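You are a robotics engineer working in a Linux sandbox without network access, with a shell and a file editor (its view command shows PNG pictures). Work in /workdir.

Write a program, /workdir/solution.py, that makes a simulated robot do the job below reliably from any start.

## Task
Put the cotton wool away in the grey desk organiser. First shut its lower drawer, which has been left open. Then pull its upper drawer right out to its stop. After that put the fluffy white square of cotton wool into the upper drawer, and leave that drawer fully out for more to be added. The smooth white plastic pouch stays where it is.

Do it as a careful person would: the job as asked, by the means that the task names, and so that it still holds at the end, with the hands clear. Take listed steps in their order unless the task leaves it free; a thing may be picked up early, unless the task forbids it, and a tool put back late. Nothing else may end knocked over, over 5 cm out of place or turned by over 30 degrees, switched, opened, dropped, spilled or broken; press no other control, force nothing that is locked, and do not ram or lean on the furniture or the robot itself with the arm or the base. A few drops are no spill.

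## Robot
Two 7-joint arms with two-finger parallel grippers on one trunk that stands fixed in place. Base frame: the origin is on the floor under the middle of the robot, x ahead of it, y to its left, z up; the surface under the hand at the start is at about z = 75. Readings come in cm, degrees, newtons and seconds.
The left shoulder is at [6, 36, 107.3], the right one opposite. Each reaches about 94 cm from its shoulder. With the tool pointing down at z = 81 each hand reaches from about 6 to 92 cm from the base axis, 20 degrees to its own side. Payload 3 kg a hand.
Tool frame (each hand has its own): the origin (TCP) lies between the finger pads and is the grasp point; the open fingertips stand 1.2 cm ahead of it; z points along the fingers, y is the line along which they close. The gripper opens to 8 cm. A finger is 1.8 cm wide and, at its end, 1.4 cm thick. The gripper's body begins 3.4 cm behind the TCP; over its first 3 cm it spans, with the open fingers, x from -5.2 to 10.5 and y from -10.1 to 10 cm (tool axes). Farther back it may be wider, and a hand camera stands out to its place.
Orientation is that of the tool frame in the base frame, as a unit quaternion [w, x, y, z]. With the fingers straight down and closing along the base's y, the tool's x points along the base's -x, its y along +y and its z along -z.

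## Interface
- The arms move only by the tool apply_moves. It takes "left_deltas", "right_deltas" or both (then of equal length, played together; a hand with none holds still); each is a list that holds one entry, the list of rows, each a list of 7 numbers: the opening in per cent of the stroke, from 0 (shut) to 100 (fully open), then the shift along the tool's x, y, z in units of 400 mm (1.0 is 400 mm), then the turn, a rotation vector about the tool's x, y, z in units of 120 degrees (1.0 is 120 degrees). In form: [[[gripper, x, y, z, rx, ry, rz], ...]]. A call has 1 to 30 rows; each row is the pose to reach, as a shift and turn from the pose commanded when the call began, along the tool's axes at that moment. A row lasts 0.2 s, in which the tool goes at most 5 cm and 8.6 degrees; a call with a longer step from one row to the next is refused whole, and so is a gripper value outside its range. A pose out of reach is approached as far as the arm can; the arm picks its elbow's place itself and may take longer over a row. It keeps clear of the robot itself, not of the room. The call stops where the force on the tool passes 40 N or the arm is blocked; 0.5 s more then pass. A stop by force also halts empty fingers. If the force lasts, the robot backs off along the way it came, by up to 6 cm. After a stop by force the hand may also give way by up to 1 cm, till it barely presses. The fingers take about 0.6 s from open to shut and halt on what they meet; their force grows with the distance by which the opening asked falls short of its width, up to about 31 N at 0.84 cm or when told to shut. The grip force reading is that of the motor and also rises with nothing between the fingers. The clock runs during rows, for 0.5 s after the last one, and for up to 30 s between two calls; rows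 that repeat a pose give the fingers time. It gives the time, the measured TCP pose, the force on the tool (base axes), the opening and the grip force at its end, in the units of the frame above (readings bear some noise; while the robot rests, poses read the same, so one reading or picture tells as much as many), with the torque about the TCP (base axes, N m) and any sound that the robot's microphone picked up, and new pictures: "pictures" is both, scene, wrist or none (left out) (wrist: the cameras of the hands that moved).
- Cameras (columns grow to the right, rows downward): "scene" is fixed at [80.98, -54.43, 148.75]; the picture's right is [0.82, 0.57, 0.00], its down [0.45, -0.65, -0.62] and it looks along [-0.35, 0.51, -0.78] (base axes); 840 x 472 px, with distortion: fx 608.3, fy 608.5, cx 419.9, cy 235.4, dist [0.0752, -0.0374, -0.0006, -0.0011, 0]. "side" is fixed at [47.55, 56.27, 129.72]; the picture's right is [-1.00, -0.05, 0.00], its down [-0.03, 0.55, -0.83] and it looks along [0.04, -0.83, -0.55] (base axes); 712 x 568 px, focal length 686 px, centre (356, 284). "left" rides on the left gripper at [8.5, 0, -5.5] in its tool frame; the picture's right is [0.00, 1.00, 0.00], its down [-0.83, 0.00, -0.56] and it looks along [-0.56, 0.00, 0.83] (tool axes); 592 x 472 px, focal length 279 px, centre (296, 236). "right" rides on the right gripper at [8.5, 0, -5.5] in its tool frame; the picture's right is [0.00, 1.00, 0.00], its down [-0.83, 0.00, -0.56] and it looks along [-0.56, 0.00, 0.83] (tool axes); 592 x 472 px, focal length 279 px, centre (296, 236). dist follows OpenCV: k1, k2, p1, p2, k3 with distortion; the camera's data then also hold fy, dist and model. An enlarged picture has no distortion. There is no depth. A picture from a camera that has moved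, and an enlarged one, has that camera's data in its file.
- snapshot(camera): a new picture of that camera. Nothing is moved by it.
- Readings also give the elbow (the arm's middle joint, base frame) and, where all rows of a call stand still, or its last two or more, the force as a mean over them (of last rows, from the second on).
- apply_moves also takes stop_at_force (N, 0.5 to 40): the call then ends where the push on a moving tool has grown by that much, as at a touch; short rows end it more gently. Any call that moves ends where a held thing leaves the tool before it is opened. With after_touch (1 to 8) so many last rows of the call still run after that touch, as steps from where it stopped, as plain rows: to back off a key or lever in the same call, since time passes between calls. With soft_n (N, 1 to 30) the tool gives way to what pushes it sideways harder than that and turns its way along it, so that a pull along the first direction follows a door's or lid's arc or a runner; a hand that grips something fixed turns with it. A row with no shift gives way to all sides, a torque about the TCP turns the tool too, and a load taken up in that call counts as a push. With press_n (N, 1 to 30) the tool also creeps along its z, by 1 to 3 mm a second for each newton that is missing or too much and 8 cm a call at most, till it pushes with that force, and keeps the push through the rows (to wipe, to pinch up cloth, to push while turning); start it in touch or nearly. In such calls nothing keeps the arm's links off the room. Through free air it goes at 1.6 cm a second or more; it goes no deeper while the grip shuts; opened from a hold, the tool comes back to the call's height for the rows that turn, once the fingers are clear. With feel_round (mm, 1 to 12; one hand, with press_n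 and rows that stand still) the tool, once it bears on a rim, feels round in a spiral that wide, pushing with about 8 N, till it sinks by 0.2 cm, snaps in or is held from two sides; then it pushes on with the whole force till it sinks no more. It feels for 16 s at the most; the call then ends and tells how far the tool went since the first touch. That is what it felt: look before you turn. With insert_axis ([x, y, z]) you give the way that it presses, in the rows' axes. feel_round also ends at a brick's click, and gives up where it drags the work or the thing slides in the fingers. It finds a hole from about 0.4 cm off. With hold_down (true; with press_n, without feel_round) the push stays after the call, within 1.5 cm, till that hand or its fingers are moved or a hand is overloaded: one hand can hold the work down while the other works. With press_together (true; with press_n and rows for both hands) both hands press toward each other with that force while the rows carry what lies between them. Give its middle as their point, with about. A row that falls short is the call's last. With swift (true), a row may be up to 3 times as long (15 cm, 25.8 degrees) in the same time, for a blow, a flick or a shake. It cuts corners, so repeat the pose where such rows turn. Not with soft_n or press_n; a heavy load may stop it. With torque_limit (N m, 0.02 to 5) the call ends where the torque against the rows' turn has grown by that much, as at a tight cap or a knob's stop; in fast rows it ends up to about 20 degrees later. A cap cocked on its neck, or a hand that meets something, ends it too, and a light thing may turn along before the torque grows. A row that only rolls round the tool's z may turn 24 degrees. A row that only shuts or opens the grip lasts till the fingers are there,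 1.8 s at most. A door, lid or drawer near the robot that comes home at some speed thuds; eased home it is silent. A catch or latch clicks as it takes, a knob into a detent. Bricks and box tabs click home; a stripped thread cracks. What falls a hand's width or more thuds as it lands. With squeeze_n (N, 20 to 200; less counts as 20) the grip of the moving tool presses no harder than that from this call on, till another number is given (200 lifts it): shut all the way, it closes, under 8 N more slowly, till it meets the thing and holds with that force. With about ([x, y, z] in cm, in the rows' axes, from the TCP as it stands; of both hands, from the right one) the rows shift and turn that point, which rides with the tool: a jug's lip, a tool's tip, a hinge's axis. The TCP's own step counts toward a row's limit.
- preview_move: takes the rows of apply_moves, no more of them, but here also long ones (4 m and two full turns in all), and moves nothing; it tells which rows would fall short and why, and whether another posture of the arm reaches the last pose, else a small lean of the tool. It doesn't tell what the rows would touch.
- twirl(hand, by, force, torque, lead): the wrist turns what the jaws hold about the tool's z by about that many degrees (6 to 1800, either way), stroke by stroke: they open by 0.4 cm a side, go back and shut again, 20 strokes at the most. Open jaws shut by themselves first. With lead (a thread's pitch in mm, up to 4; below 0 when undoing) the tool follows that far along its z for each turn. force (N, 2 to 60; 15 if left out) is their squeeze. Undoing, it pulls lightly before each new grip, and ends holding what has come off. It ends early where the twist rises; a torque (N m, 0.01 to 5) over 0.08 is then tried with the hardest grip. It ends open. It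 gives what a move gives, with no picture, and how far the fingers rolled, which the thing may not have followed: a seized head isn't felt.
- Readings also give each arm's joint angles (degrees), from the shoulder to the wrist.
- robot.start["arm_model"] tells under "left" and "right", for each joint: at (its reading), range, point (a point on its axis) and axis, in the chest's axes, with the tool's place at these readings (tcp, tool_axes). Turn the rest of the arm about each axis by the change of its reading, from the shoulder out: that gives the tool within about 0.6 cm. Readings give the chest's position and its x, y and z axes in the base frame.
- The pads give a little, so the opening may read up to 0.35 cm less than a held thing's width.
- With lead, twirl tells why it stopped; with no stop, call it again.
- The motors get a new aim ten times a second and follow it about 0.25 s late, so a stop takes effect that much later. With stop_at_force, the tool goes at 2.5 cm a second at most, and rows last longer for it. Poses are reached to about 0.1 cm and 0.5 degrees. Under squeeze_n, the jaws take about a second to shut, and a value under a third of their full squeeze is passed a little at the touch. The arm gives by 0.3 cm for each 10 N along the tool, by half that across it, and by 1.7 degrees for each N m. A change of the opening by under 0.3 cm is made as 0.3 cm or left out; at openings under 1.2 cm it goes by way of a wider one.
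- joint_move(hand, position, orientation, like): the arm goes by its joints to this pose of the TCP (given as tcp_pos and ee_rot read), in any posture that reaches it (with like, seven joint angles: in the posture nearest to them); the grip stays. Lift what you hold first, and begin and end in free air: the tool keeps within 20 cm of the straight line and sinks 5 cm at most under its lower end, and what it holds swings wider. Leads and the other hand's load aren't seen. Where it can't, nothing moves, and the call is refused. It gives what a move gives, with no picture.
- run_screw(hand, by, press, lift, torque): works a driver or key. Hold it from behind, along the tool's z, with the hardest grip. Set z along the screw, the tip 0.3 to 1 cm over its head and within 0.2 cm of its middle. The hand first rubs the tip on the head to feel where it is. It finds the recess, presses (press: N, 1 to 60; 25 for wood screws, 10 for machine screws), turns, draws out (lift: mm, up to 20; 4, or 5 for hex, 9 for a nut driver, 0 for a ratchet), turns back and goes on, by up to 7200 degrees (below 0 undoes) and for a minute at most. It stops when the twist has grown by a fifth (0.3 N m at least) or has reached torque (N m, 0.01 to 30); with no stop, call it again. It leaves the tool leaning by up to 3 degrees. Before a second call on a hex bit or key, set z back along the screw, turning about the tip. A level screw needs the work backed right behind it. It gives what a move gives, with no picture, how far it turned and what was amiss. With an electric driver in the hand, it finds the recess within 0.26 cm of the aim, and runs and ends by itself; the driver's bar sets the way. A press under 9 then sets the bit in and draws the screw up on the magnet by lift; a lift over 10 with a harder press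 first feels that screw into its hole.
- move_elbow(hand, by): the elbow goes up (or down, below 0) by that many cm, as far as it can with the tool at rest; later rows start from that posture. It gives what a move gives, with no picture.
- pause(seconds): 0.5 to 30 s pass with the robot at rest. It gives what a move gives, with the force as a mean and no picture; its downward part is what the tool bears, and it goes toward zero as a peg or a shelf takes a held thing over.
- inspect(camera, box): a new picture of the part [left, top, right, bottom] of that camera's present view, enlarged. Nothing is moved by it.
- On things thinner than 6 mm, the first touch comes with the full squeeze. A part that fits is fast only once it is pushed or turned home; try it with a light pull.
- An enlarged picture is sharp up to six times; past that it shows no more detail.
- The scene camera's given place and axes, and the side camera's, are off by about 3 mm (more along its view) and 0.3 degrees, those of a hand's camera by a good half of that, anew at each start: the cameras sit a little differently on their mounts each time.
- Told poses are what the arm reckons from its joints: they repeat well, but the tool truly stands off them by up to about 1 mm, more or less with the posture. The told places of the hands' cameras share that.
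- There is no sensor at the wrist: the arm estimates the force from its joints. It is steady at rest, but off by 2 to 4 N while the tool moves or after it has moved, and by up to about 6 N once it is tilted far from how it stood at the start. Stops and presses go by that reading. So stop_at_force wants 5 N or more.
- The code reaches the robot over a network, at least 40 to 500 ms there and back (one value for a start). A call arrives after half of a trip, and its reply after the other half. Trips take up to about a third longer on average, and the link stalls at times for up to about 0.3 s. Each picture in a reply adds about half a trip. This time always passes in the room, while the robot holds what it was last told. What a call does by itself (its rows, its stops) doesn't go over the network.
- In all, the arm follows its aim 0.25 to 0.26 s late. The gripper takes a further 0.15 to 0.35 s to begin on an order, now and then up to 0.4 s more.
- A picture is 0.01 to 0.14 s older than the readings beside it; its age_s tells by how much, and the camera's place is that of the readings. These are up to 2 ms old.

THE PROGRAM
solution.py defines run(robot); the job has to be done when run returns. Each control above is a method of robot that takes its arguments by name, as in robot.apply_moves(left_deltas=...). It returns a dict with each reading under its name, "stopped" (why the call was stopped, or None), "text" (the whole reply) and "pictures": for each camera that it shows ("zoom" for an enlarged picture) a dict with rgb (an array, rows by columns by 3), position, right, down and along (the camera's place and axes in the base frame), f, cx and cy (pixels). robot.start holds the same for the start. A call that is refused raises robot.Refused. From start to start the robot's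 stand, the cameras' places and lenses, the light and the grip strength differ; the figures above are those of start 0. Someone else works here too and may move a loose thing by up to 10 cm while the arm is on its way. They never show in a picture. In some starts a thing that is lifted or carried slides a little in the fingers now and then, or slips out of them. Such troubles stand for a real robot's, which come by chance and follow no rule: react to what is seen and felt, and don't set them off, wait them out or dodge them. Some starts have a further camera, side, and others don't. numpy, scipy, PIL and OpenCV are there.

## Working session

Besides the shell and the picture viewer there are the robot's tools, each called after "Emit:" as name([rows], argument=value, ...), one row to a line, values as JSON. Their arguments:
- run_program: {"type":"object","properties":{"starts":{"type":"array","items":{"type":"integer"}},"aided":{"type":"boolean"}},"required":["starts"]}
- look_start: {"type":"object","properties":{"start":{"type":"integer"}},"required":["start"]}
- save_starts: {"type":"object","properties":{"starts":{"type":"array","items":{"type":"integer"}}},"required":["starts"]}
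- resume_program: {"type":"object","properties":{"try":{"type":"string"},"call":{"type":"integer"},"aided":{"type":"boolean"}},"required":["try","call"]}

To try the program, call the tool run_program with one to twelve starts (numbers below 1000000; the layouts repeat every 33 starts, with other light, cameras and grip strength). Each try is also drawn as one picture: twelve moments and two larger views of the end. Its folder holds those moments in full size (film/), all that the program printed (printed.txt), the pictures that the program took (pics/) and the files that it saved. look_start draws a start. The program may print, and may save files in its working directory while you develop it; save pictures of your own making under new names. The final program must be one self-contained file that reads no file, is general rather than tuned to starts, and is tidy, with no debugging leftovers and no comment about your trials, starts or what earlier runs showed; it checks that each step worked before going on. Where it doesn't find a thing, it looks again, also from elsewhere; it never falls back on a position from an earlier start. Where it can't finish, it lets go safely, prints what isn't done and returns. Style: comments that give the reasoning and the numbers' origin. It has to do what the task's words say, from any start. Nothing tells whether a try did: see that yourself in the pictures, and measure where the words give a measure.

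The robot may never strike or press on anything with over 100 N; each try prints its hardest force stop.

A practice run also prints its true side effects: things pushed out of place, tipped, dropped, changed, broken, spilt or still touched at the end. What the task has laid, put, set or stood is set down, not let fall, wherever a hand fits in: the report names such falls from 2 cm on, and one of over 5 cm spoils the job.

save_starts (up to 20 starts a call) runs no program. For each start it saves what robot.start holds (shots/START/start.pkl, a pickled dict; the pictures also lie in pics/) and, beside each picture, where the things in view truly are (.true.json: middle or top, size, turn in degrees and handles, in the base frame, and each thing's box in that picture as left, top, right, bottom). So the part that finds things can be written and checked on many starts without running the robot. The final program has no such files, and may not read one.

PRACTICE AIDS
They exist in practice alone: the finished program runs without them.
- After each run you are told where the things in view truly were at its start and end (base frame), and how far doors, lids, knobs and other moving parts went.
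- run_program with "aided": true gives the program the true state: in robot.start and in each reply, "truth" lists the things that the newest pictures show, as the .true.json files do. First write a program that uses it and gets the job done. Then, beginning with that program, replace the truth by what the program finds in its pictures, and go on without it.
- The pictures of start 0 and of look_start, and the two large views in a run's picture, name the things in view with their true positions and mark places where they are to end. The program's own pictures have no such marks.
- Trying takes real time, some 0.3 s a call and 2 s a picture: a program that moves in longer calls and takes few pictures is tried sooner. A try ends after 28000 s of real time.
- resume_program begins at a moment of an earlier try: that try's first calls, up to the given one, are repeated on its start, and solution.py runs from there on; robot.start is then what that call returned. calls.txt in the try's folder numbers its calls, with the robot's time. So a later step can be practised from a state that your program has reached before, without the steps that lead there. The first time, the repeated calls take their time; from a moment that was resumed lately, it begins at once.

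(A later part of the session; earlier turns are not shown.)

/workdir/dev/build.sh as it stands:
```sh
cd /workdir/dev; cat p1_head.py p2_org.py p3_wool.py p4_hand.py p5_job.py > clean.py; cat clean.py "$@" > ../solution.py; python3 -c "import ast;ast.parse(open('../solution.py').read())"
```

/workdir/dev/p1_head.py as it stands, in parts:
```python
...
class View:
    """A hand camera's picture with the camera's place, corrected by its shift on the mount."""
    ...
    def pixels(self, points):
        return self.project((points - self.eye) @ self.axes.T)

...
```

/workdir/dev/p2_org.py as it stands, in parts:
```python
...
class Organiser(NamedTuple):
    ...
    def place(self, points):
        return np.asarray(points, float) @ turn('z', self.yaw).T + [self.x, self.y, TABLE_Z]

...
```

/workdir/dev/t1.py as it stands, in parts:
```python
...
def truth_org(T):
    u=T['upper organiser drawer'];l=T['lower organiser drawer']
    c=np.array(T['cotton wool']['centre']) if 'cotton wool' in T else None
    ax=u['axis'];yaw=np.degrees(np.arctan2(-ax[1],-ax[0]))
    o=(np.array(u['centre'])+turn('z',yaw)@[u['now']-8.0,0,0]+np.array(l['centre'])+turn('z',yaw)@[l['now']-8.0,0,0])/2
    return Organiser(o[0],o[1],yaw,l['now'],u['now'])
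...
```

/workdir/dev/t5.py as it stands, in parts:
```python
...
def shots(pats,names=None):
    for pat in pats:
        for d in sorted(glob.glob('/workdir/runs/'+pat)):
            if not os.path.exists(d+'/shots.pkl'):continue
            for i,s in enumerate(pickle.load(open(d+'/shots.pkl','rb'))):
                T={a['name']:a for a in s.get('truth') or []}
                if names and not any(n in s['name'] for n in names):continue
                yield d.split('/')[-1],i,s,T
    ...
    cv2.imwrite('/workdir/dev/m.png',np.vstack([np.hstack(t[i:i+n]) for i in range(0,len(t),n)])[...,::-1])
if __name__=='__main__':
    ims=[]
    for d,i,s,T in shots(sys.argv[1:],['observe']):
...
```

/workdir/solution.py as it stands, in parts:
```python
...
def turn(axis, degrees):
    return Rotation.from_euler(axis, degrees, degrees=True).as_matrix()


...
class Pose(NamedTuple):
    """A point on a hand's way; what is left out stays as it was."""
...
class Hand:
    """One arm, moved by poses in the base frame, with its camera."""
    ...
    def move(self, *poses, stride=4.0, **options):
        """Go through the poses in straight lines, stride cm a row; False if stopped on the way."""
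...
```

View /workdir/dev/m.png

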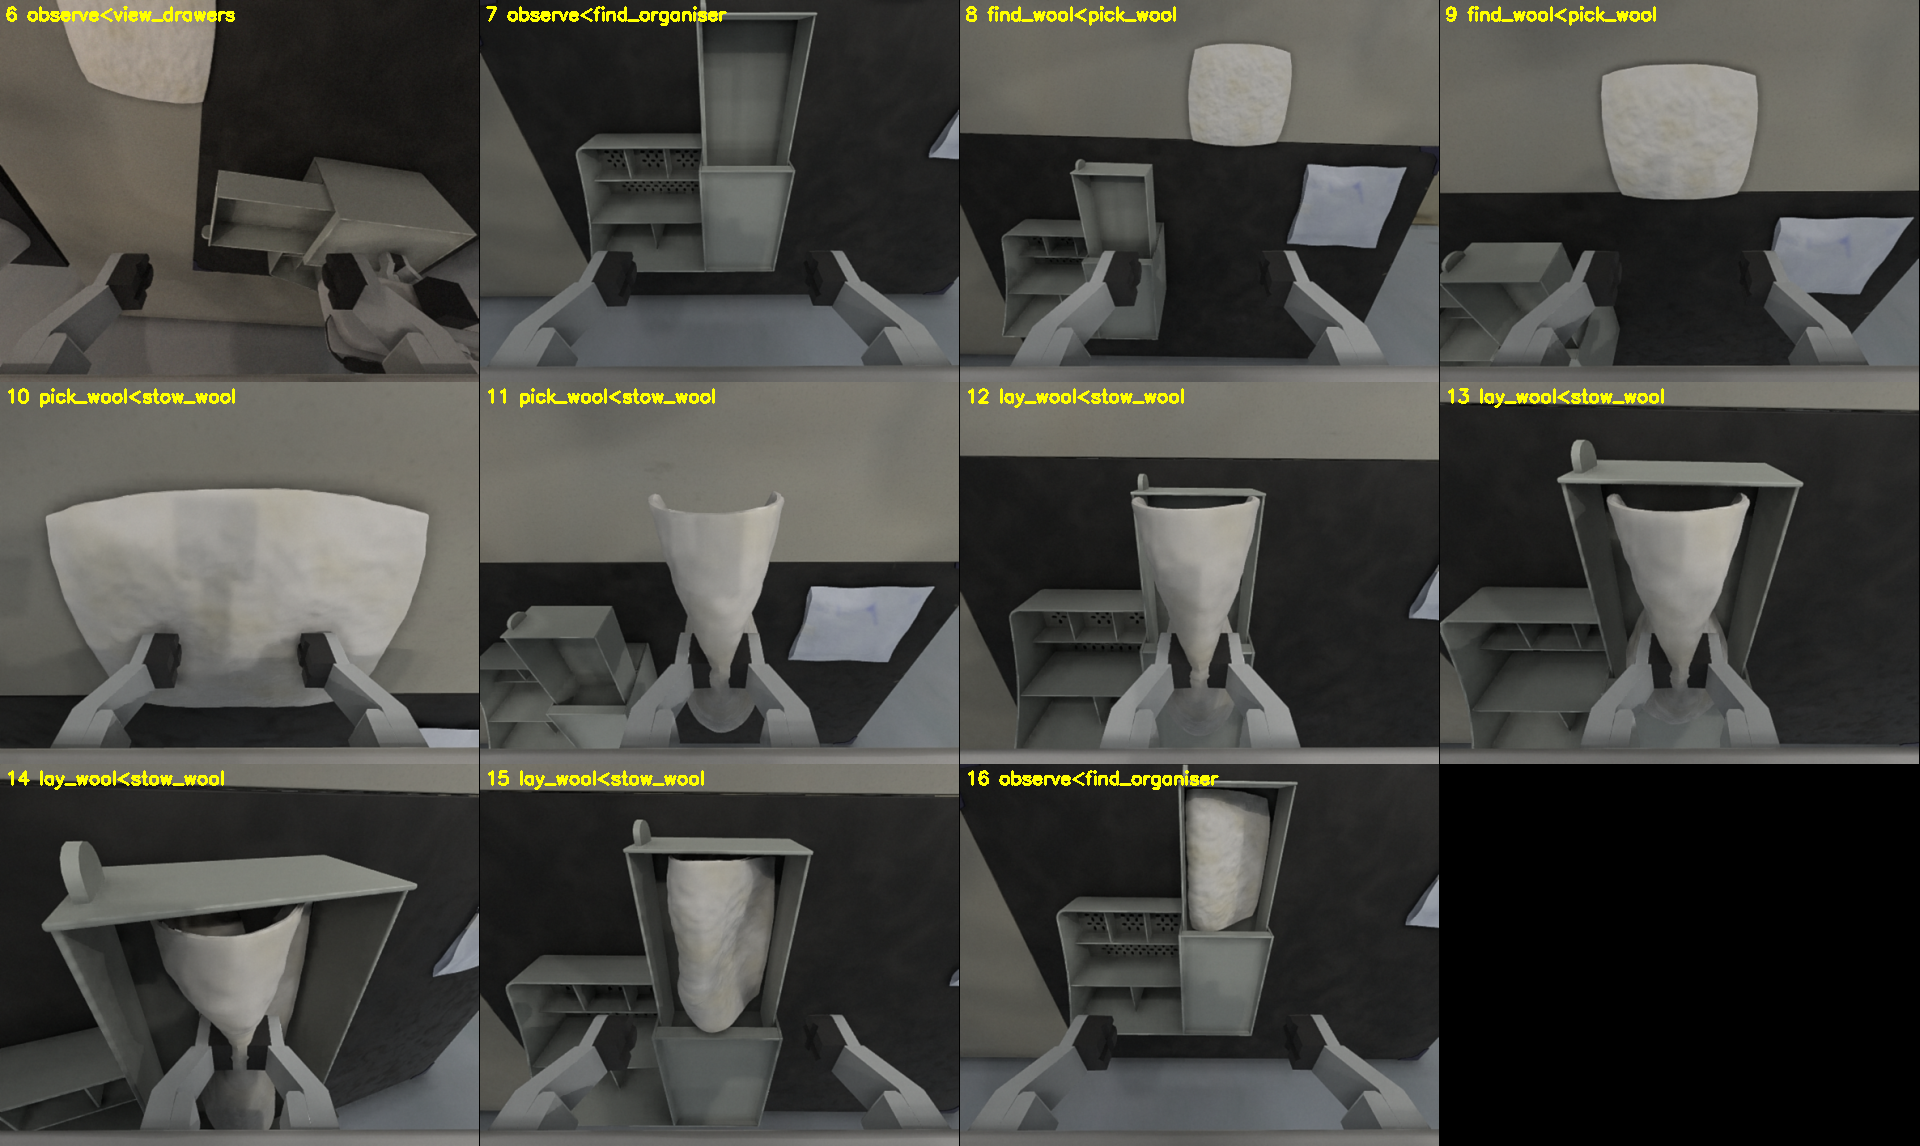

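Emit:
run_program(starts=[2,3,6,7,9,10,12,14,15,16,17,18], aided=true)

```text
start 2: the program ran to its end; ended at 116 s after 66 calls; force stops 0; side effects: none; picture: runs/018_start2/film.png
truly, at the start (base frame, cm): lower organiser drawer middle [66.3, -17.3, 76.7], slid to 9.0 (shut 0.0, open 13.0); upper organiser drawer middle [72.3, -16.6, 81.7], slid to 3.0 (shut 0.0, open 13.0); cotton wool middle [43.9, -2.6, 75.5], its own corners [[37.1, 3.1, 75.2], [38.5, -9.8, 75.3], [50.8, -8.6, 75.2], [49.3, 4.6, 75.2]], 100% lying open; upper organiser drawer inside top [72.4, -16.6, 80.6], turned -84.0 degrees; clear tape middle [59.9, 12.6, 75.9]; white plastic pouch middle [59.2, 19.3, 75.6]; desk organiser middle [76.5, -24.3, 80.5], turned -84.0 degrees
truly, at the end (base frame, cm): lower organiser drawer middle [75.3, -16.2, 76.7], slid to 0.0 (shut 0.0, open 13.0); upper organiser drawer middle [62.3, -17.6, 81.7], slid to 13.0 (shut 0.0, open 13.0); cotton wool middle [61.5, -18.0, 81.9], its own corners [[55.2, -15.2, 80.9], [55.2, -17.9, 81.1], [67.3, -15.9, 81.0], [67.2, -13.6, 80.9]], 59% lying open; upper organiser drawer inside top [62.4, -17.6, 80.6], turned -84.0 degrees; desk organiser middle [76.5, -24.3, 80.5], turned -84.0 degrees; white plastic pouch middle [59.2, 19.3, 75.6]; clear tape middle [59.9, 12.6, 75.9]
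truly, parts that move: lower organiser drawer slides from 0 (shut) to 130 (open) mm: 90 at the start, -0 to 90 on the way, 0 at the end; upper organiser drawer slides from 0 (shut) to 130 (open) mm: 30 at the start, 30 to 130 on the way, 130 at the end

start 3: the program ran to its end; ended at 137 s after 66 calls; force stops 0; side effects: none; picture: runs/018_start3/film.png
truly, at the start (base frame, cm): lower organiser drawer middle [69.1, -15.4, 76.7], slid to 9.0 (shut 0.0, open 13.0); upper organiser drawer middle [75.1, -14.9, 81.7], slid to 3.0 (shut 0.0, open 13.0); cotton wool middle [47.1, -0.2, 75.5], its own corners [[40.5, 5.8, 75.2], [41.5, -7.2, 75.3], [53.8, -6.3, 75.2], [52.6, 6.9, 75.2]], 100% lying open; clear tape middle [63.4, 14.7, 75.9]; white plastic pouch middle [63.0, 21.3, 75.6]; desk organiser middle [79.1, -22.7, 80.5], turned -85.0 degrees
truly, at the end (base frame, cm): lower organiser drawer middle [78.1, -14.5, 76.7], slid to 0.0 (shut 0.0, open 13.0); upper organiser drawer middle [65.2, -15.6, 81.7], slid to 13.0 (shut 0.0, open 13.0); cotton wool middle [64.3, -15.9, 81.9], its own corners [[58.0, -13.1, 80.9], [57.9, -15.7, 81.0], [70.0, -13.6, 81.0], [70.0, -11.6, 80.9]], 57% lying open; upper organiser drawer inside top [65.3, -15.6, 80.6], turned -85.0 degrees; desk organiser middle [79.1, -22.6, 80.5], turned -85.0 degrees; white plastic pouch middle [63.0, 21.3, 75.6]; clear tape middle [63.4, 14.7, 75.9]
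truly, parts that move: lower organiser drawer slides from 0 (shut) to 130 (open) mm: 90 at the start, -0 to 90 on the way, 0 at the end; upper organiser drawer slides from 0 (shut) to 130 (open) mm: 30 at the start, 30 to 130 on the way, 130 at the end

start 6: the program ran to its end; ended at 125 s after 66 calls; force stops 0; side effects: none; picture: runs/018_start6/film.png
truly, at the start (base frame, cm): lower organiser drawer middle [67.7, -17.7, 76.7], slid to 9.0 (shut 0.0, open 13.0); upper organiser drawer middle [73.7, -18.3, 81.7], slid to 3.0 (shut 0.0, open 13.0); cotton wool middle [48.8, 1.2, 75.5], its own corners [[43.3, 8.2, 75.2], [42.1, -4.8, 75.3], [54.3, -6.0, 75.2], [55.5, 7.1, 75.2]], 100% lying open; upper organiser drawer inside top [73.8, -18.3, 80.6], turned -95.0 degrees; clear tape middle [67.5, 12.9, 75.9]; white plastic pouch middle [68.2, 19.5, 75.6]; desk organiser middle [76.3, -26.7, 80.5], turned -95.0 degrees
truly, at the end (base frame, cm): lower organiser drawer middle [76.7, -18.5, 76.7], slid to 0.0 (shut 0.0, open 13.0); upper organiser drawer middle [63.8, -17.3, 81.7], slid to 13.0 (shut 0.0, open 13.0); cotton wool middle [62.9, -17.5, 81.9], its own corners [[57.3, -13.4, 80.9], [56.6, -16.1, 81.0], [68.9, -16.3, 81.0], [69.3, -14.3, 80.9]], 57% lying open; upper organiser drawer inside top [63.9, -17.2, 80.6], turned -96.0 degrees; desk organiser middle [76.3, -26.6, 80.5], turned -96.0 degrees; white plastic pouch middle [68.2, 19.5, 75.6]; clear tape middle [67.5, 12.9, 75.9]
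truly, parts that move: lower organiser drawer slides from 0 (shut) to 130 (open) mm: 90 at the start, -0 to 90 on the way, 0 at the end; upper organiser drawer slides from 0 (shut) to 130 (open) mm: 30 at the start, 30 to 130 on the way, 130 at the end

start 7: the program ran to its end; ended at 137 s after 66 calls; force stops 0; side effects: none; picture: runs/018_start7/film.png
truly, at the start (base frame, cm): lower organiser drawer middle [69.7, -14.7, 76.7], slid to 9.0 (shut 0.0, open 13.0); upper organiser drawer middle [75.7, -14.0, 81.7], slid to 3.0 (shut 0.0, open 13.0); cotton wool middle [47.3, 0.0, 75.5], its own corners [[40.6, 5.8, 75.2], [42.0, -7.2, 75.3], [54.2, -5.9, 75.2], [52.7, 7.2, 75.2]], 100% lying open; upper organiser drawer inside top [75.8, -14.0, 80.6], turned -84.0 degrees; clear tape middle [63.3, 15.2, 75.9]; white plastic pouch middle [62.7, 21.8, 75.6]; desk organiser middle [79.9, -21.8, 80.5], turned -84.0 degrees
truly, at the end (base frame, cm): lower organiser drawer middle [78.7, -13.7, 76.7], slid to 0.0 (shut 0.0, open 13.0); upper organiser drawer middle [65.8, -15.1, 81.7], slid to 12.93 (shut 0.0, open 13.0); cotton wool middle [65.0, -15.4, 81.9], its own corners [[58.6, -12.7, 80.9], [58.5, -15.6, 81.1], [70.5, -12.9, 81.1], [70.6, -11.0, 80.9]], 57% lying open; upper organiser drawer inside top [65.9, -15.0, 80.6], turned -84.0 degrees; desk organiser middle [79.9, -21.7, 80.5], turned -84.0 degrees; white plastic pouch middle [62.7, 21.8, 75.6]; clear tape middle [63.3, 15.2, 75.9]
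truly, parts that move: lower organiser drawer slides from 0 (shut) to 130 (open) mm: 90 at the start, -0 to 90 on the way, 0 at the end; upper organiser drawer slides from 0 (shut) to 130 (open) mm: 30 at the start, 30 to 129.3 on the way, 129.3 at the end
16 37.5 feel<ease_to_stop l [68.69, -10. ase_to_stop l [68.69, -10.38, 78.38] F [-2.1, -2.9, -2.1] g 0.0 ('RF', [-0.7, -0.9, 25.0]) [25, 61, 7, 89, -26, -16, -170] heard: thud stopped in row 22 (left hand): FELT

start 9: the program ran to its end; ended at 134 s after 66 calls; force stops 0; side effects: none; picture: runs/018_start9/film.png
truly, at the start (base frame, cm): lower organiser drawer middle [62.7, -23.9, 76.7], slid to 9.0 (shut 0.0, open 13.0); upper organiser drawer middle [68.7, -24.1, 81.7], slid to 3.0 (shut 0.0, open 13.0); cotton wool middle [42.6, -6.2, 75.5], its own corners [[36.8, 0.5, 75.2], [36.3, -12.6, 75.3], [48.6, -13.1, 75.2], [49.0, 0.2, 75.2]], 100% lying open; clear tape middle [60.6, 6.6, 75.9]; white plastic pouch middle [60.9, 13.3, 75.6]; desk organiser middle [71.7, -32.4, 80.5], turned -92.0 degrees
truly, at the end (base frame, cm): lower organiser drawer middle [71.7, -24.1, 76.7], slid to 0.0 (shut 0.0, open 13.0); upper organiser drawer middle [58.7, -23.6, 81.7], slid to 13.0 (shut 0.0, open 13.0); cotton wool middle [57.9, -23.8, 81.9], its own corners [[52.0, -20.1, 80.9], [51.6, -22.6, 81.0], [63.9, -22.4, 81.0], [64.1, -20.2, 80.9]], 56% lying open; upper organiser drawer inside top [58.8, -23.5, 80.6], turned -92.0 degrees; desk organiser middle [71.7, -32.2, 80.5], turned -92.0 degrees; white plastic pouch middle [60.9, 13.3, 75.6]; clear tape middle [60.6, 6.6, 75.9]
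truly, parts that move: lower organiser drawer slides from 0 (shut) to 130 (open) mm: 90 at the start, -0 to 90 on the way, 0 at the end; upper organiser drawer slides from 0 (shut) to 130 (open) mm: 30 at the start, 30 to 130 on the way, 130 at the end
16 36.5 feel<ease_to_stop l [62.54, -19. 16 36.5 feel<ease_to_stop l [62.54, -19.26, 78.32] F [-10.5, 1.2, 0.0] g 0.0 ('RF', [1.5, -2.1, 25.1]) [33, 62, 6, 85, -33, -15, -163] heard: thud

start 10: the program ran to its end; ended at 125 s after 66 calls; force stops 0; side effects: none; picture: runs/018_start10/film.png
truly, at the start (base frame, cm): lower organiser drawer middle [64.6, -12.5, 76.7], slid to 9.0 (shut 0.0, open 13.0); upper organiser drawer middle [70.6, -12.5, 81.7], slid to 3.0 (shut 0.0, open 13.0); cotton wool middle [44.1, 4.7, 75.5], its own corners [[38.1, 11.2, 75.2], [37.9, -1.8, 75.3], [50.2, -2.0, 75.2], [50.3, 11.2, 75.2]], 100% lying open; upper organiser drawer inside top [70.7, -12.5, 80.6], turned -90.0 degrees; clear tape middle [61.7, 18.0, 75.9]; white plastic pouch middle [61.9, 24.6, 75.6]; desk organiser middle [73.9, -20.7, 80.5], turned -90.0 degrees
truly, at the end (base frame, cm): lower organiser drawer middle [73.6, -12.4, 76.7], slid to 0.0 (shut 0.0, open 13.0); upper organiser drawer middle [60.6, -12.3, 81.7], slid to 13.0 (shut 0.0, open 13.0); cotton wool middle [59.8, -12.6, 81.8], its own corners [[53.7, -8.9, 80.8], [53.6, -11.8, 81.0], [65.9, -11.5, 80.9], [65.7, -8.7, 80.8]], 61% lying open; upper organiser drawer inside top [60.7, -12.3, 80.6], turned -91.0 degrees; desk organiser middle [73.9, -20.6, 80.5], turned -91.0 degrees; white plastic pouch middle [61.9, 24.6, 75.6]; clear tape middle [61.7, 18.0, 75.9]
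truly, parts that move: lower organiser drawer slides from 0 (shut) to 130 (open) mm: 90 at the start, -0 to 90 on the way, 0 at the end; upper organiser drawer slides from 0 (shut) to 130 (open) mm: 30 at the start, 30 to 130 on the way, 130 at the end
16 34.1 feel<ease_to_stop l [64.18, -8.0 16 34.1 feel<ease_to_stop l [64.18, -8.01, 78.61] F [-7.1, 2.6, -0.5] g 0.0 ('RF', [-3.6, -2.6, 25.1]) [16, 56, 16, 103, -23, -21, -186] heard: thud

start 12: the program ran to its end; ended at 114 s after 66 calls; force stops 0; side effects: none; picture: runs/018_start12/film.png
truly, at the start (base frame, cm): lower organiser drawer middle [73.5, -19.1, 76.7], slid to 9.0 (shut 0.0, open 13.0); upper organiser drawer middle [79.5, -19.5, 81.7], slid to 3.0 (shut 0.0, open 13.0); cotton wool middle [53.8, -1.0, 75.5], its own corners [[48.1, 5.8, 75.2], [47.3, -7.2, 75.3], [59.6, -8.0, 75.2], [60.3, 5.2, 75.2]], 100% lying open; upper organiser drawer inside top [79.6, -19.5, 80.6], turned -93.0 degrees; white plastic pouch middle [72.6, 18.1, 75.6]; clear tape middle [72.1, 11.4, 75.9]; desk organiser middle [82.3, -27.8, 80.5], turned -93.0 degrees
truly, at the end (base frame, cm): lower organiser drawer middle [82.4, -19.6, 76.7], slid to 0.0 (shut 0.0, open 13.0); upper organiser drawer middle [69.4, -18.8, 81.7], slid to 13.0 (shut 0.0, open 13.0); cotton wool middle [68.5, -19.2, 82.0], its own corners [[62.8, -15.3, 80.8], [62.2, -18.3, 81.1], [74.5, -18.1, 81.1], [74.8, -15.6, 80.9]], 58% lying open; upper organiser drawer inside top [69.5, -18.8, 80.6], turned -93.0 degrees; desk organiser middle [82.3, -27.7, 80.5], turned -93.0 degrees; white plastic pouch middle [72.6, 18.1, 75.6]; clear tape middle [72.1, 11.4, 75.9]
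truly, parts that move: lower organiser drawer slides from 0 (shut) to 130 (open) mm: 90 at the start, -0 to 90 on the way, 0 at the end; upper organiser drawer slides from 0 (shut) to 130 (open) mm: 30 at the start, 30 to 130 on the way, 130 at the end
16 31.8 feel<ease_to_stop l [73.0, -14.5 el<ease_to_stop l [73.0, -14.59, 78.46] F [-2.6, 1.3, 1.1] g 0.0 ('RF', [-0.7, -0.4, 24.5]) [10, 77, 34, 67, -42, 1, -185] heard: thud stopped in row 15 (left hand): FELT

start 14: the program ran to its end; ended at 113 s after 66 calls; force stops 0; side effects: none; picture: runs/018_start14/film.png
truly, at the start (base frame, cm): lower organiser drawer middle [69.6, -15.0, 76.7], slid to 9.0 (shut 0.0, open 13.0); upper organiser drawer middle [75.6, -14.5, 81.7], slid to 3.0 (shut 0.0, open 13.0); cotton wool middle [47.6, 0.1, 75.5], its own corners [[41.0, 6.1, 75.2], [42.0, -6.9, 75.3], [54.3, -5.9, 75.2], [53.1, 7.2, 75.2]], 100% lying open; upper organiser drawer inside top [75.7, -14.5, 80.6], turned -85.0 degrees; clear tape middle [63.9, 15.0, 75.9]; white plastic pouch middle [63.4, 21.7, 75.6]; desk organiser middle [79.6, -22.3, 80.5], turned -85.0 degrees
truly, at the end (base frame, cm): lower organiser drawer middle [78.6, -14.2, 76.7], slid to 0.0 (shut 0.0, open 13.0); upper organiser drawer middle [65.6, -15.2, 81.7], slid to 13.0 (shut 0.0, open 13.0); cotton wool middle [64.8, -15.4, 81.8], its own corners [[58.5, -12.7, 80.9], [58.5, -14.7, 81.0], [70.8, -13.1, 80.9], [70.5, -11.3, 80.9]], 55% lying open; upper organiser drawer inside top [65.7, -15.2, 80.6], turned -85.0 degrees; desk organiser middle [79.6, -22.3, 80.5], turned -85.0 degrees; white plastic pouch middle [63.4, 21.7, 75.6]; clear tape middle [63.9, 15.0, 75.9]
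truly, parts that move: lower organiser drawer slides from 0 (shut) to 130 (open) mm: 90 at the start, -0 to 90 on the way, 0 at the end; upper organiser drawer slides from 0 (shut) to 130 (open) mm: 30 at the start, 30 to 130 on the way, 130 at the end

start 15: the program ran to its end; ended at 122 s after 66 calls; force stops 0; side effects: none; picture: runs/018_start15/film.png
truly, at the start (base frame, cm): lower organiser drawer middle [63.8, -19.7, 76.7], slid to 9.0 (shut 0.0, open 13.0); upper organiser drawer middle [69.8, -19.5, 81.7], slid to 3.0 (shut 0.0, open 13.0); cotton wool middle [42.8, -3.1, 75.5], its own corners [[36.6, 3.2, 75.2], [36.8, -9.8, 75.3], [49.1, -9.6, 75.2], [48.8, 3.6, 75.2]], 100% lying open; upper organiser drawer inside top [69.9, -19.5, 80.6], turned -89.0 degrees; clear tape middle [60.0, 10.7, 75.9]; white plastic pouch middle [60.0, 17.4, 75.6]; desk organiser middle [73.3, -27.6, 80.5], turned -89.0 degrees
truly, at the end (base frame, cm): lower organiser drawer middle [72.8, -19.4, 76.7], slid to 0.0 (shut 0.0, open 13.0); upper organiser drawer middle [59.8, -19.6, 81.7], slid to 13.0 (shut 0.0, open 13.0); cotton wool middle [58.9, -20.0, 81.9], its own corners [[52.9, -16.6, 80.9], [52.6, -19.3, 81.0], [64.8, -18.3, 81.0], [64.9, -16.0, 80.9]], 57% lying open; upper organiser drawer inside top [59.8, -19.6, 80.6], turned -89.0 degrees; desk organiser middle [73.2, -27.5, 80.5], turned -89.0 degrees; white plastic pouch middle [60.0, 17.4, 75.6]; clear tape middle [60.0, 10.7, 75.9]
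truly, parts that move: lower organiser drawer slides from 0 (shut) to 130 (open) mm: 90 at the start, -0 to 90 on the way, 0 at the end; upper organiser drawer slides from 0 (shut) to 130 (open) mm: 30 at the start, 30 to 130 on the way, 130 at the end

start 16: the program ran to its end; ended at 125 s after 66 calls; force stops 0; side effects: none; picture: runs/018_start16/film.png
truly, at the start (base frame, cm): lower organiser drawer middle [63.0, -12.7, 76.7], slid to 9.0 (shut 0.0, open 13.0); upper organiser drawer middle [69.0, -12.7, 81.7], slid to 3.0 (shut 0.0, open 13.0); cotton wool middle [42.4, 4.3, 75.5], its own corners [[36.3, 10.8, 75.2], [36.3, -2.2, 75.3], [48.6, -2.3, 75.2], [48.5, 10.9, 75.2]], 100% lying open; upper organiser drawer inside top [69.1, -12.7, 80.6], turned -90.0 degrees; clear tape middle [60.0, 17.7, 75.9]; white plastic pouch middle [60.0, 24.4, 75.6]; desk organiser middle [72.4, -20.9, 80.5], turned -90.0 degrees
truly, at the end (base frame, cm): lower organiser drawer middle [72.2, -12.7, 76.7], slid to 0.0 (shut 0.0, open 13.0); upper organiser drawer middle [59.2, -12.6, 81.7], slid to 13.0 (shut 0.0, open 13.0); cotton wool middle [58.3, -12.9, 81.8], its own corners [[52.2, -9.6, 80.9], [52.1, -11.8, 81.0], [64.4, -11.2, 80.9], [64.3, -9.1, 80.9]], 56% lying open; upper organiser drawer inside top [59.3, -12.6, 80.6], turned -90.0 degrees; desk organiser middle [72.5, -20.8, 80.5], turned -90.0 degrees; white plastic pouch middle [60.0, 24.4, 75.6]; clear tape middle [60.0, 17.7, 75.9]
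truly, parts that move: lower organiser drawer slides from 0 (shut) to 130 (open) mm: 90 at the start, -0 to 90 on the way, 0 at the end; upper organiser drawer slides from 0 (shut) to 130 (open) mm: 30 at the start, 30 to 130 on the way, 130 at the end
16 35.1 feel<ease_to_stop l [62.7, -8.28 16 35.1 feel<ease_to_stop l [62.7, -8.28, 78.33] F [-9.7, 0.6, -3.8] g 0.0 ('RF', [1.1, 0.3, 25.3]) [20, 55, 14, 105, -22, -24, -184] heard: thud

start 17: the program ran to its end; ended at 115 s after 66 calls; force stops 0; side effects: none; picture: runs/018_start17/film.png
truly, at the start (base frame, cm): lower organiser drawer middle [66.5, -15.2, 76.7], slid to 9.0 (shut 0.0, open 13.0); upper organiser drawer middle [72.5, -14.8, 81.7], slid to 3.0 (shut 0.0, open 13.0); cotton wool middle [44.8, 0.4, 75.5], its own corners [[38.3, 6.4, 75.2], [39.1, -6.6, 75.3], [51.4, -5.8, 75.2], [50.5, 7.4, 75.2]], 100% lying open; upper organiser drawer inside top [72.6, -14.8, 80.6], turned -86.0 degrees; clear tape middle [61.4, 14.9, 75.9]; white plastic pouch middle [61.0, 21.6, 75.6]; desk organiser middle [76.4, -22.7, 80.5], turned -86.0 degrees
truly, at the end (base frame, cm): lower organiser drawer middle [75.5, -14.5, 76.7], slid to 0.0 (shut 0.0, open 13.0); upper organiser drawer middle [62.6, -15.4, 81.7], slid to 13.0 (shut 0.0, open 13.0); cotton wool middle [61.7, -15.7, 81.9], its own corners [[55.5, -12.8, 80.9], [55.3, -15.4, 81.1], [67.5, -13.7, 81.1], [67.4, -11.6, 80.9]], 56% lying open; upper organiser drawer inside top [62.6, -15.4, 80.6], turned -86.0 degrees; desk organiser middle [76.4, -22.6, 80.5], turned -86.0 degrees; white plastic pouch middle [61.0, 21.6, 75.6]; clear tape middle [61.4, 14.9, 75.9]
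truly, parts that move: lower organiser drawer slides from 0 (shut) to 130 (open) mm: 90 at the start, -0 to 90 on the way, 0 at the end; upper organiser drawer slides from 0 (shut) to 130 (open) mm: 30 at the start, 30 to 130 on the way, 130 at the end

start 18: the program ran to its end; ended at 114 s after 66 calls; force stops 0; side effects: none; picture: runs/018_start18/film.png
truly, at the start (base frame, cm): lower organiser drawer middle [64.3, -20.3, 76.7], slid to 9.0 (shut 0.0, open 13.0); upper organiser drawer middle [70.3, -20.4, 81.7], slid to 3.0 (shut 0.0, open 13.0); cotton wool middle [43.9, -2.9, 75.5], its own corners [[38.0, 3.7, 75.2], [37.7, -9.3, 75.3], [50.0, -9.6, 75.2], [50.2, 3.6, 75.2]], 100% lying open; clear tape middle [61.8, 10.2, 75.9]; white plastic pouch middle [62.0, 16.8, 75.6]; desk organiser middle [73.4, -28.6, 80.5], turned -91.0 degrees
truly, at the end (base frame, cm): lower organiser drawer middle [73.3, -20.4, 76.7], slid to 0.0 (shut 0.0, open 13.0); upper organiser drawer middle [60.3, -20.1, 81.7], slid to 13.0 (shut 0.0, open 13.0); cotton wool middle [59.3, -20.5, 81.9], its own corners [[53.4, -16.5, 80.8], [53.1, -20.2, 81.0], [65.4, -19.6, 80.9], [65.4, -16.5, 80.8]], 60% lying open; upper organiser drawer inside top [60.3, -20.1, 80.6], turned -91.0 degrees; desk organiser middle [73.4, -28.6, 80.5], turned -91.0 degrees; white plastic pouch middle [62.0, 16.8, 75.6]; clear tape middle [61.8, 10.2, 75.9]
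truly, parts that move: lower organiser drawer slides from 0 (shut) to 130 (open) mm: 90 at the start, -0 to 90 on the way, 0 at the end; upper organiser drawer slides from 0 (shut) to 130 (open) mm: 30 at the start, 30 to 130 on the way, 130 at the end
16 31.5 feel<ease_to_stop l [63.66, -15. l<ease_to_stop l [63.66, -15.91, 78.5] F [-2.1, -0.7, 3.8] g 0.0 ('RF', [-4.3, 1.0, 25.6]) [28, 61, 9, 90, -31, -17, -169] heard: thud stopped in row 19 (left hand): FELT
```

```bash
cd /workdir; grep -h -E "^(15|16|22|23) " runs/018_start{7,9,10,16,2,3}/log.txt | cut -c1-140; cp solution.py dev/sol_018.py; cat > dev/x1.py <<'E'

def run(robot):
    h=Hand(robot,'left');d=turn('z',-1.5)[:,0];p=h.position
    for i in range(1,17):
        h.move(Pose(p+d*0.1*i),stride=0.05,pictures='wrist' if i==1 else 'none')
        t={a['name']:a for a in h.reply.get('truth') or []}
        print(i,h.position,h.force,[(t[a]['now'],t[a]['centre'][0]) for a in t if 'now' in t[a]],'thud' in h.reply['text'],'click' in h.reply['text'])
E
sh dev/build.sh x1.py
```

```text
15 32.2 push_lower<shut_lower l [67.54, -10.53, 78.37] F [-4.1, -1.2, -4.7] g 0.0 ('RF', [-2.4, -1.2, 25.2]) [27, 59, 6, 92, -24, -18, -170]
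16 37.5 feel<ease_to_stop l [68.69, -10.38, 78.38] F [-2.1, -2.9, -2.1] g 0.0 ('RF', [-0.7, -0.9, 25.0]) [25, 61, 7, 89, -26, -16, -170] hea
22 56.7 pull_upper<open_upper l [55.71, -14.29, 84.95] F [4.8, -3.5, 0.5] g 8.0 ('RF', [-0.6, -0.8, 25.0]) [9, 46, 40, 107, 39, 5, -89]
23 62.0 feel<ease_to_stop l [54.27, -14.48, 84.93] F [5.3, -3.1, 0.4] g 8.0 ('RF', [-1.2, -0.9, 25.0]) [9, 45, 41, 110, 40, 3, -90]
15 31.3 push_lower<shut_lower l [61.18, -19.26, 78.32] F [-4.8, -0.8, -2.7] g 0.0 ('RF', [-2.4, -3.3, 25.3]) [36, 61, 3, 88, -31, -17, -163]
16 36.5 feel<ease_to_stop l [62.54, -19.26, 78.32] F [-10.5, 1.2, 0.0] g 0.0 ('RF', [1.5, -2.1, 25.1]) [33, 62, 6, 85, -33, -15, -163] heard
22 55.4 pull_upper<open_upper l [48.87, -21.16, 84.8] F [-0.1, -3.6, 0.4] g 7.99 ('RF', [0.1, -2.7, 25.7]) [16, 48, 40, 106, 32, 6, -84]
23 60.6 feel<ease_to_stop l [47.49, -21.09, 84.79] F [4.0, -5.0, 0.2] g 7.99 ('RF', [-0.4, -2.3, 25.9]) [16, 47, 41, 109, 32, 4, -84]
15 28.9 push_lower<shut_lower l [62.84, -8.01, 78.54] F [-4.4, 2.2, -1.5] g 0.0 ('RF', [-5.9, -2.5, 24.6]) [18, 55, 15, 105, -21, -23, -186]
16 34.1 feel<ease_to_stop l [64.18, -8.01, 78.61] F [-7.1, 2.6, -0.5] g 0.0 ('RF', [-3.6, -2.6, 25.1]) [16, 56, 16, 103, -23, -21, -186] hea
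22 52.5 pull_upper<open_upper l [50.11, -10.34, 84.86] F [3.2, 1.9, 1.4] g 7.98 ('RF', [-3.5, -3.1, 26.0]) [-4, 44, 51, 121, 34, 4, -94]
23 56.7 feel<ease_to_stop l [49.26, -10.33, 84.83] F [-0.2, 1.0, -0.1] g 7.94 ('RF', [-6.7, -3.0, 26.0]) [-4, 44, 52, 122, 34, 3, -94] stopp
15 29.9 push_lower<shut_lower l [61.34, -8.29, 78.31] F [-7.3, -1.7, -5.7] g 0.0 ('RF', [-3.4, -0.2, 25.0]) [21, 54, 13, 108, -20, -25, -185
16 35.1 feel<ease_to_stop l [62.7, -8.28, 78.33] F [-9.7, 0.6, -3.8] g 0.0 ('RF', [1.1, 0.3, 25.3]) [20, 55, 14, 105, -22, -24, -184] heard:
22 53.5 pull_upper<open_upper l [48.77, -10.77, 84.79] F [0.3, -2.3, -3.0] g 7.98 ('RF', [-2.4, -1.0, 26.1]) [-4, 44, 52, 123, 34, 1, -94]
23 58.1 feel<ease_to_stop l [47.76, -10.75, 84.78] F [0.8, -2.1, -4.2] g 8.02 ('RF', [-3.3, -1.0, 26.4]) [-5, 44, 54, 124, 34, 0, -93] stopp
15 27.7 push_lower<shut_lower l [64.28, -12.99, 78.4] F [-6.2, -1.5, -1.9] g 0.0 ('RF', [-3.8, -1.9, 24.3]) [34, 58, 1, 95, -19, -21, -169]
16 32.7 feel<ease_to_stop l [65.37, -12.86, 78.43] F [-4.9, -0.4, -1.4] g 0.0 ('RF', [-0.7, -0.7, 25.0]) [33, 59, 2, 93, -20, -19, -169] sto
22 50.0 pull_upper<open_upper l [52.14, -16.99, 84.85] F [1.9, 1.3, -1.0] g 8.0 ('RF', [-1.2, -0.9, 25.0]) [15, 45, 39, 108, 47, 3, -93]
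23 55.1 feel<ease_to_stop l [50.9, -17.08, 84.84] F [3.1, 0.3, 0.3] g 8.0 ('RF', [-1.3, -0.8, 25.1]) [14, 45, 40, 110, 47, 1, -93] stopped i
15 34.0 push_lower<shut_lower l [67.21, -11.02, 78.41] F [-4.4, -1.4, -2.5] g 0.0 ('RF', [-1.4, -0.2, 25.7]) [26, 60, 6, 91, -26, -18, -170]
16 38.4 feel<ease_to_stop l [68.16, -10.89, 78.45] F [-3.6, -0.4, -1.7] g 0.0 ('RF', [0.8, -0.2, 25.4]) [25, 61, 8, 89, -28, -17, -170] stop
22 57.2 pull_upper<open_upper l [54.7, -14.72, 84.86] F [2.5, -1.3, -0.1] g 7.99 ('RF', [1.4, -0.6, 25.3]) [8, 46, 41, 108, 36, 5, -88]
23 62.7 feel<ease_to_stop l [53.53, -14.83, 84.87] F [4.0, -1.5, -1.1] g 7.99 ('RF', [-3.5, -0.9, 26.3]) [7, 46, 42, 110, 37, 4, -88] stoppe
```

Emit:
resume_program(try="018_start9", call=15, aided=true)

```text
start 9: the program ran to its end; ended at 53 s after 16 calls; force stops 0; side effects: organiser is still touched; organiser lower drawer is still touched; picture: runs/019_start9/film.png
truly, at the start (base frame, cm): lower organiser drawer middle [62.7, -23.9, 76.7], slid to 9.0 (shut 0.0, open 13.0); upper organiser drawer middle [68.7, -24.1, 81.7], slid to 3.0 (shut 0.0, open 13.0); cotton wool middle [42.6, -6.2, 75.5], its own corners [[36.8, 0.5, 75.2], [36.3, -12.6, 75.3], [48.6, -13.1, 75.2], [49.0, 0.2, 75.2]], 100% lying open; clear tape middle [60.6, 6.6, 75.9]; white plastic pouch middle [60.9, 13.3, 75.6]; desk organiser middle [71.7, -32.4, 80.5], turned -92.0 degrees
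truly, at the end (base frame, cm): lower organiser drawer middle [72.2, -24.1, 76.7], slid to -0.0 (shut 0.0, open 13.0); upper organiser drawer middle [69.2, -24.0, 81.7], slid to 3.0 (shut 0.0, open 13.0); cotton wool middle [42.6, -6.2, 75.5], its own corners [[36.8, 0.5, 75.2], [36.3, -12.6, 75.3], [48.6, -13.1, 75.2], [49.0, 0.2, 75.2]], 100% lying open; desk organiser middle [72.2, -32.2, 80.5], turned -93.0 degrees; clear tape middle [60.6, 6.6, 75.9]; white plastic pouch middle [60.9, 13.3, 75.6]
truly, parts that move: lower organiser drawer slides from 0 (shut) to 130 (open) mm: 90 at the start, 0 to 90 on the way, -0 at the end; upper organiser drawer slides from 0 (shut) to 130 (open) mm: 30 at the start, 30 to 30 on the way, 30 at the end
1 [ 61.26 -19.26  78.33] [-4.9 -1.5 -2.8] [(1.01, 71.0), (3.0, 69.0)] False False
2 [ 61.35 -19.27  78.31] [-5.  -2.5 -2.7] [(0.92, 71.1), (3.0, 69.0)] False False
3 [ 61.48 -19.26  78.33] [-4.9 -1.1 -2.4] [(0.79, 71.2), (3.0, 69.0)] False False
4 [ 61.57 -19.27  78.31] [-5.2 -0.9 -2.3] [(0.71, 71.3), (3.0, 69.0)] False False
5 [ 61.77 -19.25  78.3 ] [-5.5 -0.7 -3.4] [(0.52, 71.5), (3.0, 69.0)] False False
6 [ 61.85 -19.25  78.34] [-5.1 -0.3 -3. ] [(0.43, 71.6), (3.0, 69.0)] False False
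7 [ 61.94 -19.27  78.32] [-4.9 -1.8 -3.3] [(0.38, 71.6), (3.0, 69.0)] False False
8 [ 61.95 -19.26  78.32] [-4.8 -1.7 -3.2] [(0.37, 71.7), (3.0, 69.0)] False False
9 [ 62.04 -19.25  78.32] [-5.2 -2.2 -2.9] [(0.28, 71.8), (3.0, 69.0)] False False
10 [ 62.14 -19.25  78.33] [-5.5 -2.6 -2.6] [(0.19, 71.9), (3.0, 69.0)] False False
11 [ 62.26 -19.26  78.3 ] [-5.8 -3.  -2. ] [(0.07, 72.0), (3.0, 69.1)] False False
12 [ 62.35 -19.25  78.33] [-5.8 -3.4 -2.3] [(0.0, 72.1), (3.0, 69.1)] False False
13 [ 62.4  -19.24  78.33] [-7.2 -2.9 -2. ] [(-0.0, 72.1), (3.0, 69.1)] False False
14 [ 62.49 -19.2   78.34] [-7.9 -1.9 -1.5] [(-0.0, 72.1), (3.0, 69.1)] False False
15 [ 62.52 -19.21  78.34] [-9.4  0.3 -0.8] [(-0.0, 72.1), (3.0, 69.1)] False False
16 [ 62.62 -19.19  78.35] [-9.8  0.3 -1.1] [(-0.0, 72.2), (3.0, 69.2)] False False
```

```bash
cd /workdir/dev; cat > t6.py <<'E'
exec(open('t5.py').read().split("if __name__=='__main__':\n    ims")[0])
ims=[]
def samp(v,o,us,vs,hs):
    g=np.array(np.meshgrid(np.linspace(*us,8),np.linspace(*vs,8),np.linspace(*hs,2))).reshape(3,-1).T
    p=np.clip(np.int32(v.pixels(o.place(g))),0,[591,471]);L=np.log(cv2.GaussianBlur(v.rgb,(0,0),2)+1)
    return L[p[:,1],p[:,0]]
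for d,i,s,T in shots(['017*','018*']):
    if i not in(7,16):continue
    t=truth_org(T);v=View(s,s['mount'])
    top=np.median(samp(v,t,(2,10),(-3,3),(10.5,10.5)),0)
    w=samp(v,t,(-11,-2),(-2.5,2),(8,8))-top
    F=lambda w:np.c_[w[:,1],w[:,0]-w[:,1],w[:,2]-w[:,1]]
    q=np.percentile(F(w),[5,50,95],axis=0).T.round(2)
    if i==7:print(d[4:].ljust(8),np.exp(top).round(),*q,end=' || ')
    else:
        print(*q,T['cotton wool']['top_z'])
        L=np.log(cv2.GaussianBlur(v.rgb,(0,0),2)+1)-top
        f=L[...,1]+6*(L[...,0]-L[...,1])
        ims+=[np.hstack([s['rgb'][:260,230:440],np.repeat(np.uint8(np.clip(128+f[:260,230:440,None]*200,0,255)),3,2)])]
cv2.imwrite('m.png',np.vstack([np.hstack(ims[i:i+4]) for i in range(0,16,4)])[...,::-1])
E
python3 t6.py
```

```text
start1   [121. 132. 127.] [-0.92 -0.28 -0.13] [-0.03 -0.01  0.  ] [-0.02 -0.01  0.01] || [-0.    0.19  0.24] [0.03 0.04 0.05] [-0.04  0.    0.02] 83.3
start11  [103. 111. 106.] [-0.94 -0.14 -0.  ] [-0.03  0.01  0.02] [-0.02 -0.02  0.01] || [0.11 0.28 0.34] [0.04 0.05 0.06] [-0.04 -0.01  0.01] 83.2
start13  [111. 115. 110.] [-0.84 -0.2  -0.12] [-0.02  0.01  0.01] [-0.02 -0.01  0.01] || [0.05 0.29 0.35] [0.04 0.04 0.05] [-0.04 -0.    0.01] 83.5
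start5   [111. 121. 123.] [-0.96 -0.23 -0.07] [-0.03  0.01  0.01] [-0.02 -0.01  0.02] || [-0.05  0.18  0.23] [0.04 0.05 0.06] [-0.04 -0.    0.01] 83.3
start10  [118. 122. 114.] [-0.92 -0.23 -0.1 ] [-0.02  0.01  0.01] [-0.02 -0.01  0.  ] || [0.   0.21 0.28] [0.04 0.05 0.06] [-0.04  0.    0.02] 83.4
start12  [106. 120. 127.] [-0.79 -0.22 -0.12] [-0.04  0.01  0.02] [-0.03 -0.02  0.02] || [0.12 0.24 0.31] [0.04 0.05 0.06] [-0.05 -0.01  0.01] 83.5
start14  [ 95. 109. 114.] [-1.03 -0.21 -0.07] [-0.05  0.01  0.01] [-0.02 -0.01  0.03] || [0.01 0.24 0.27] [0.04 0.05 0.06] [-0.04 -0.01  0.01] 83.2
start15  [ 97. 108. 107.] [-0.96 -0.22 -0.08] [-0.03  0.01  0.01] [-0.03 -0.02  0.03] || [0.02 0.22 0.26] [0.04 0.05 0.06] [-0.04 -0.    0.01] 83.4
start16  [116. 123. 116.] [-0.96 -0.26 -0.11] [-0.02 -0.    0.01] [-0.02  0.    0.01] || [-0.03  0.21  0.25] [0.03 0.05 0.06] [-0.04  0.    0.02] 83.4
start17  [132. 143. 139.] [-0.93 -0.19 -0.05] [-0.03  0.    0.01] [-0.02 -0.01  0.01] || [0.07 0.24 0.28] [0.04 0.05 0.06] [-0.04 -0.    0.01] 83.4
start18  [142. 154. 151.] [-0.93 -0.24 -0.11] [-0.03 -0.    0.  ] [-0.02 -0.01  0.01] || [-0.    0.17  0.24] [0.04 0.04 0.05] [-0.04 -0.    0.01] 83.6
start2   [138. 152. 159.] [-0.95 -0.24 -0.08] [-0.03  0.01  0.01] [-0.02 -0.01  0.02] || [-0.03  0.19  0.25] [0.05 0.05 0.06] [-0.04 -0.    0.01] 83.3
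start3   [134. 142. 136.] [-0.92 -0.14 -0.01] [-0.02  0.01  0.01] [-0.02 -0.01  0.  ] || [0.09 0.27 0.32] [0.04 0.05 0.06] [-0.03  0.    0.02] 83.4
start6   [123. 139. 135.] [-0.95 -0.25 -0.07] [-0.04  0.    0.01] [-0.02 -0.01  0.01] || [0.03 0.2  0.25] [0.04 0.05 0.06] [-0.04 -0.    0.01] 83.3
start7   [137. 151. 153.] [-0.96 -0.15 -0.02] [-0.02  0.01  0.01] [-0.02 -0.01  0.01] || [0.08 0.25 0.3 ] [0.05 0.05 0.06] [-0.04 -0.    0.01] 83.4
start9   [124. 135. 137.] [-0.97 -0.25 -0.12] [-0.03 -0.    0.01] [-0.02 -0.01  0.01] || [0.01 0.18 0.22] [0.04 0.04 0.05] [-0.04 -0.    0.01] 83.3
```

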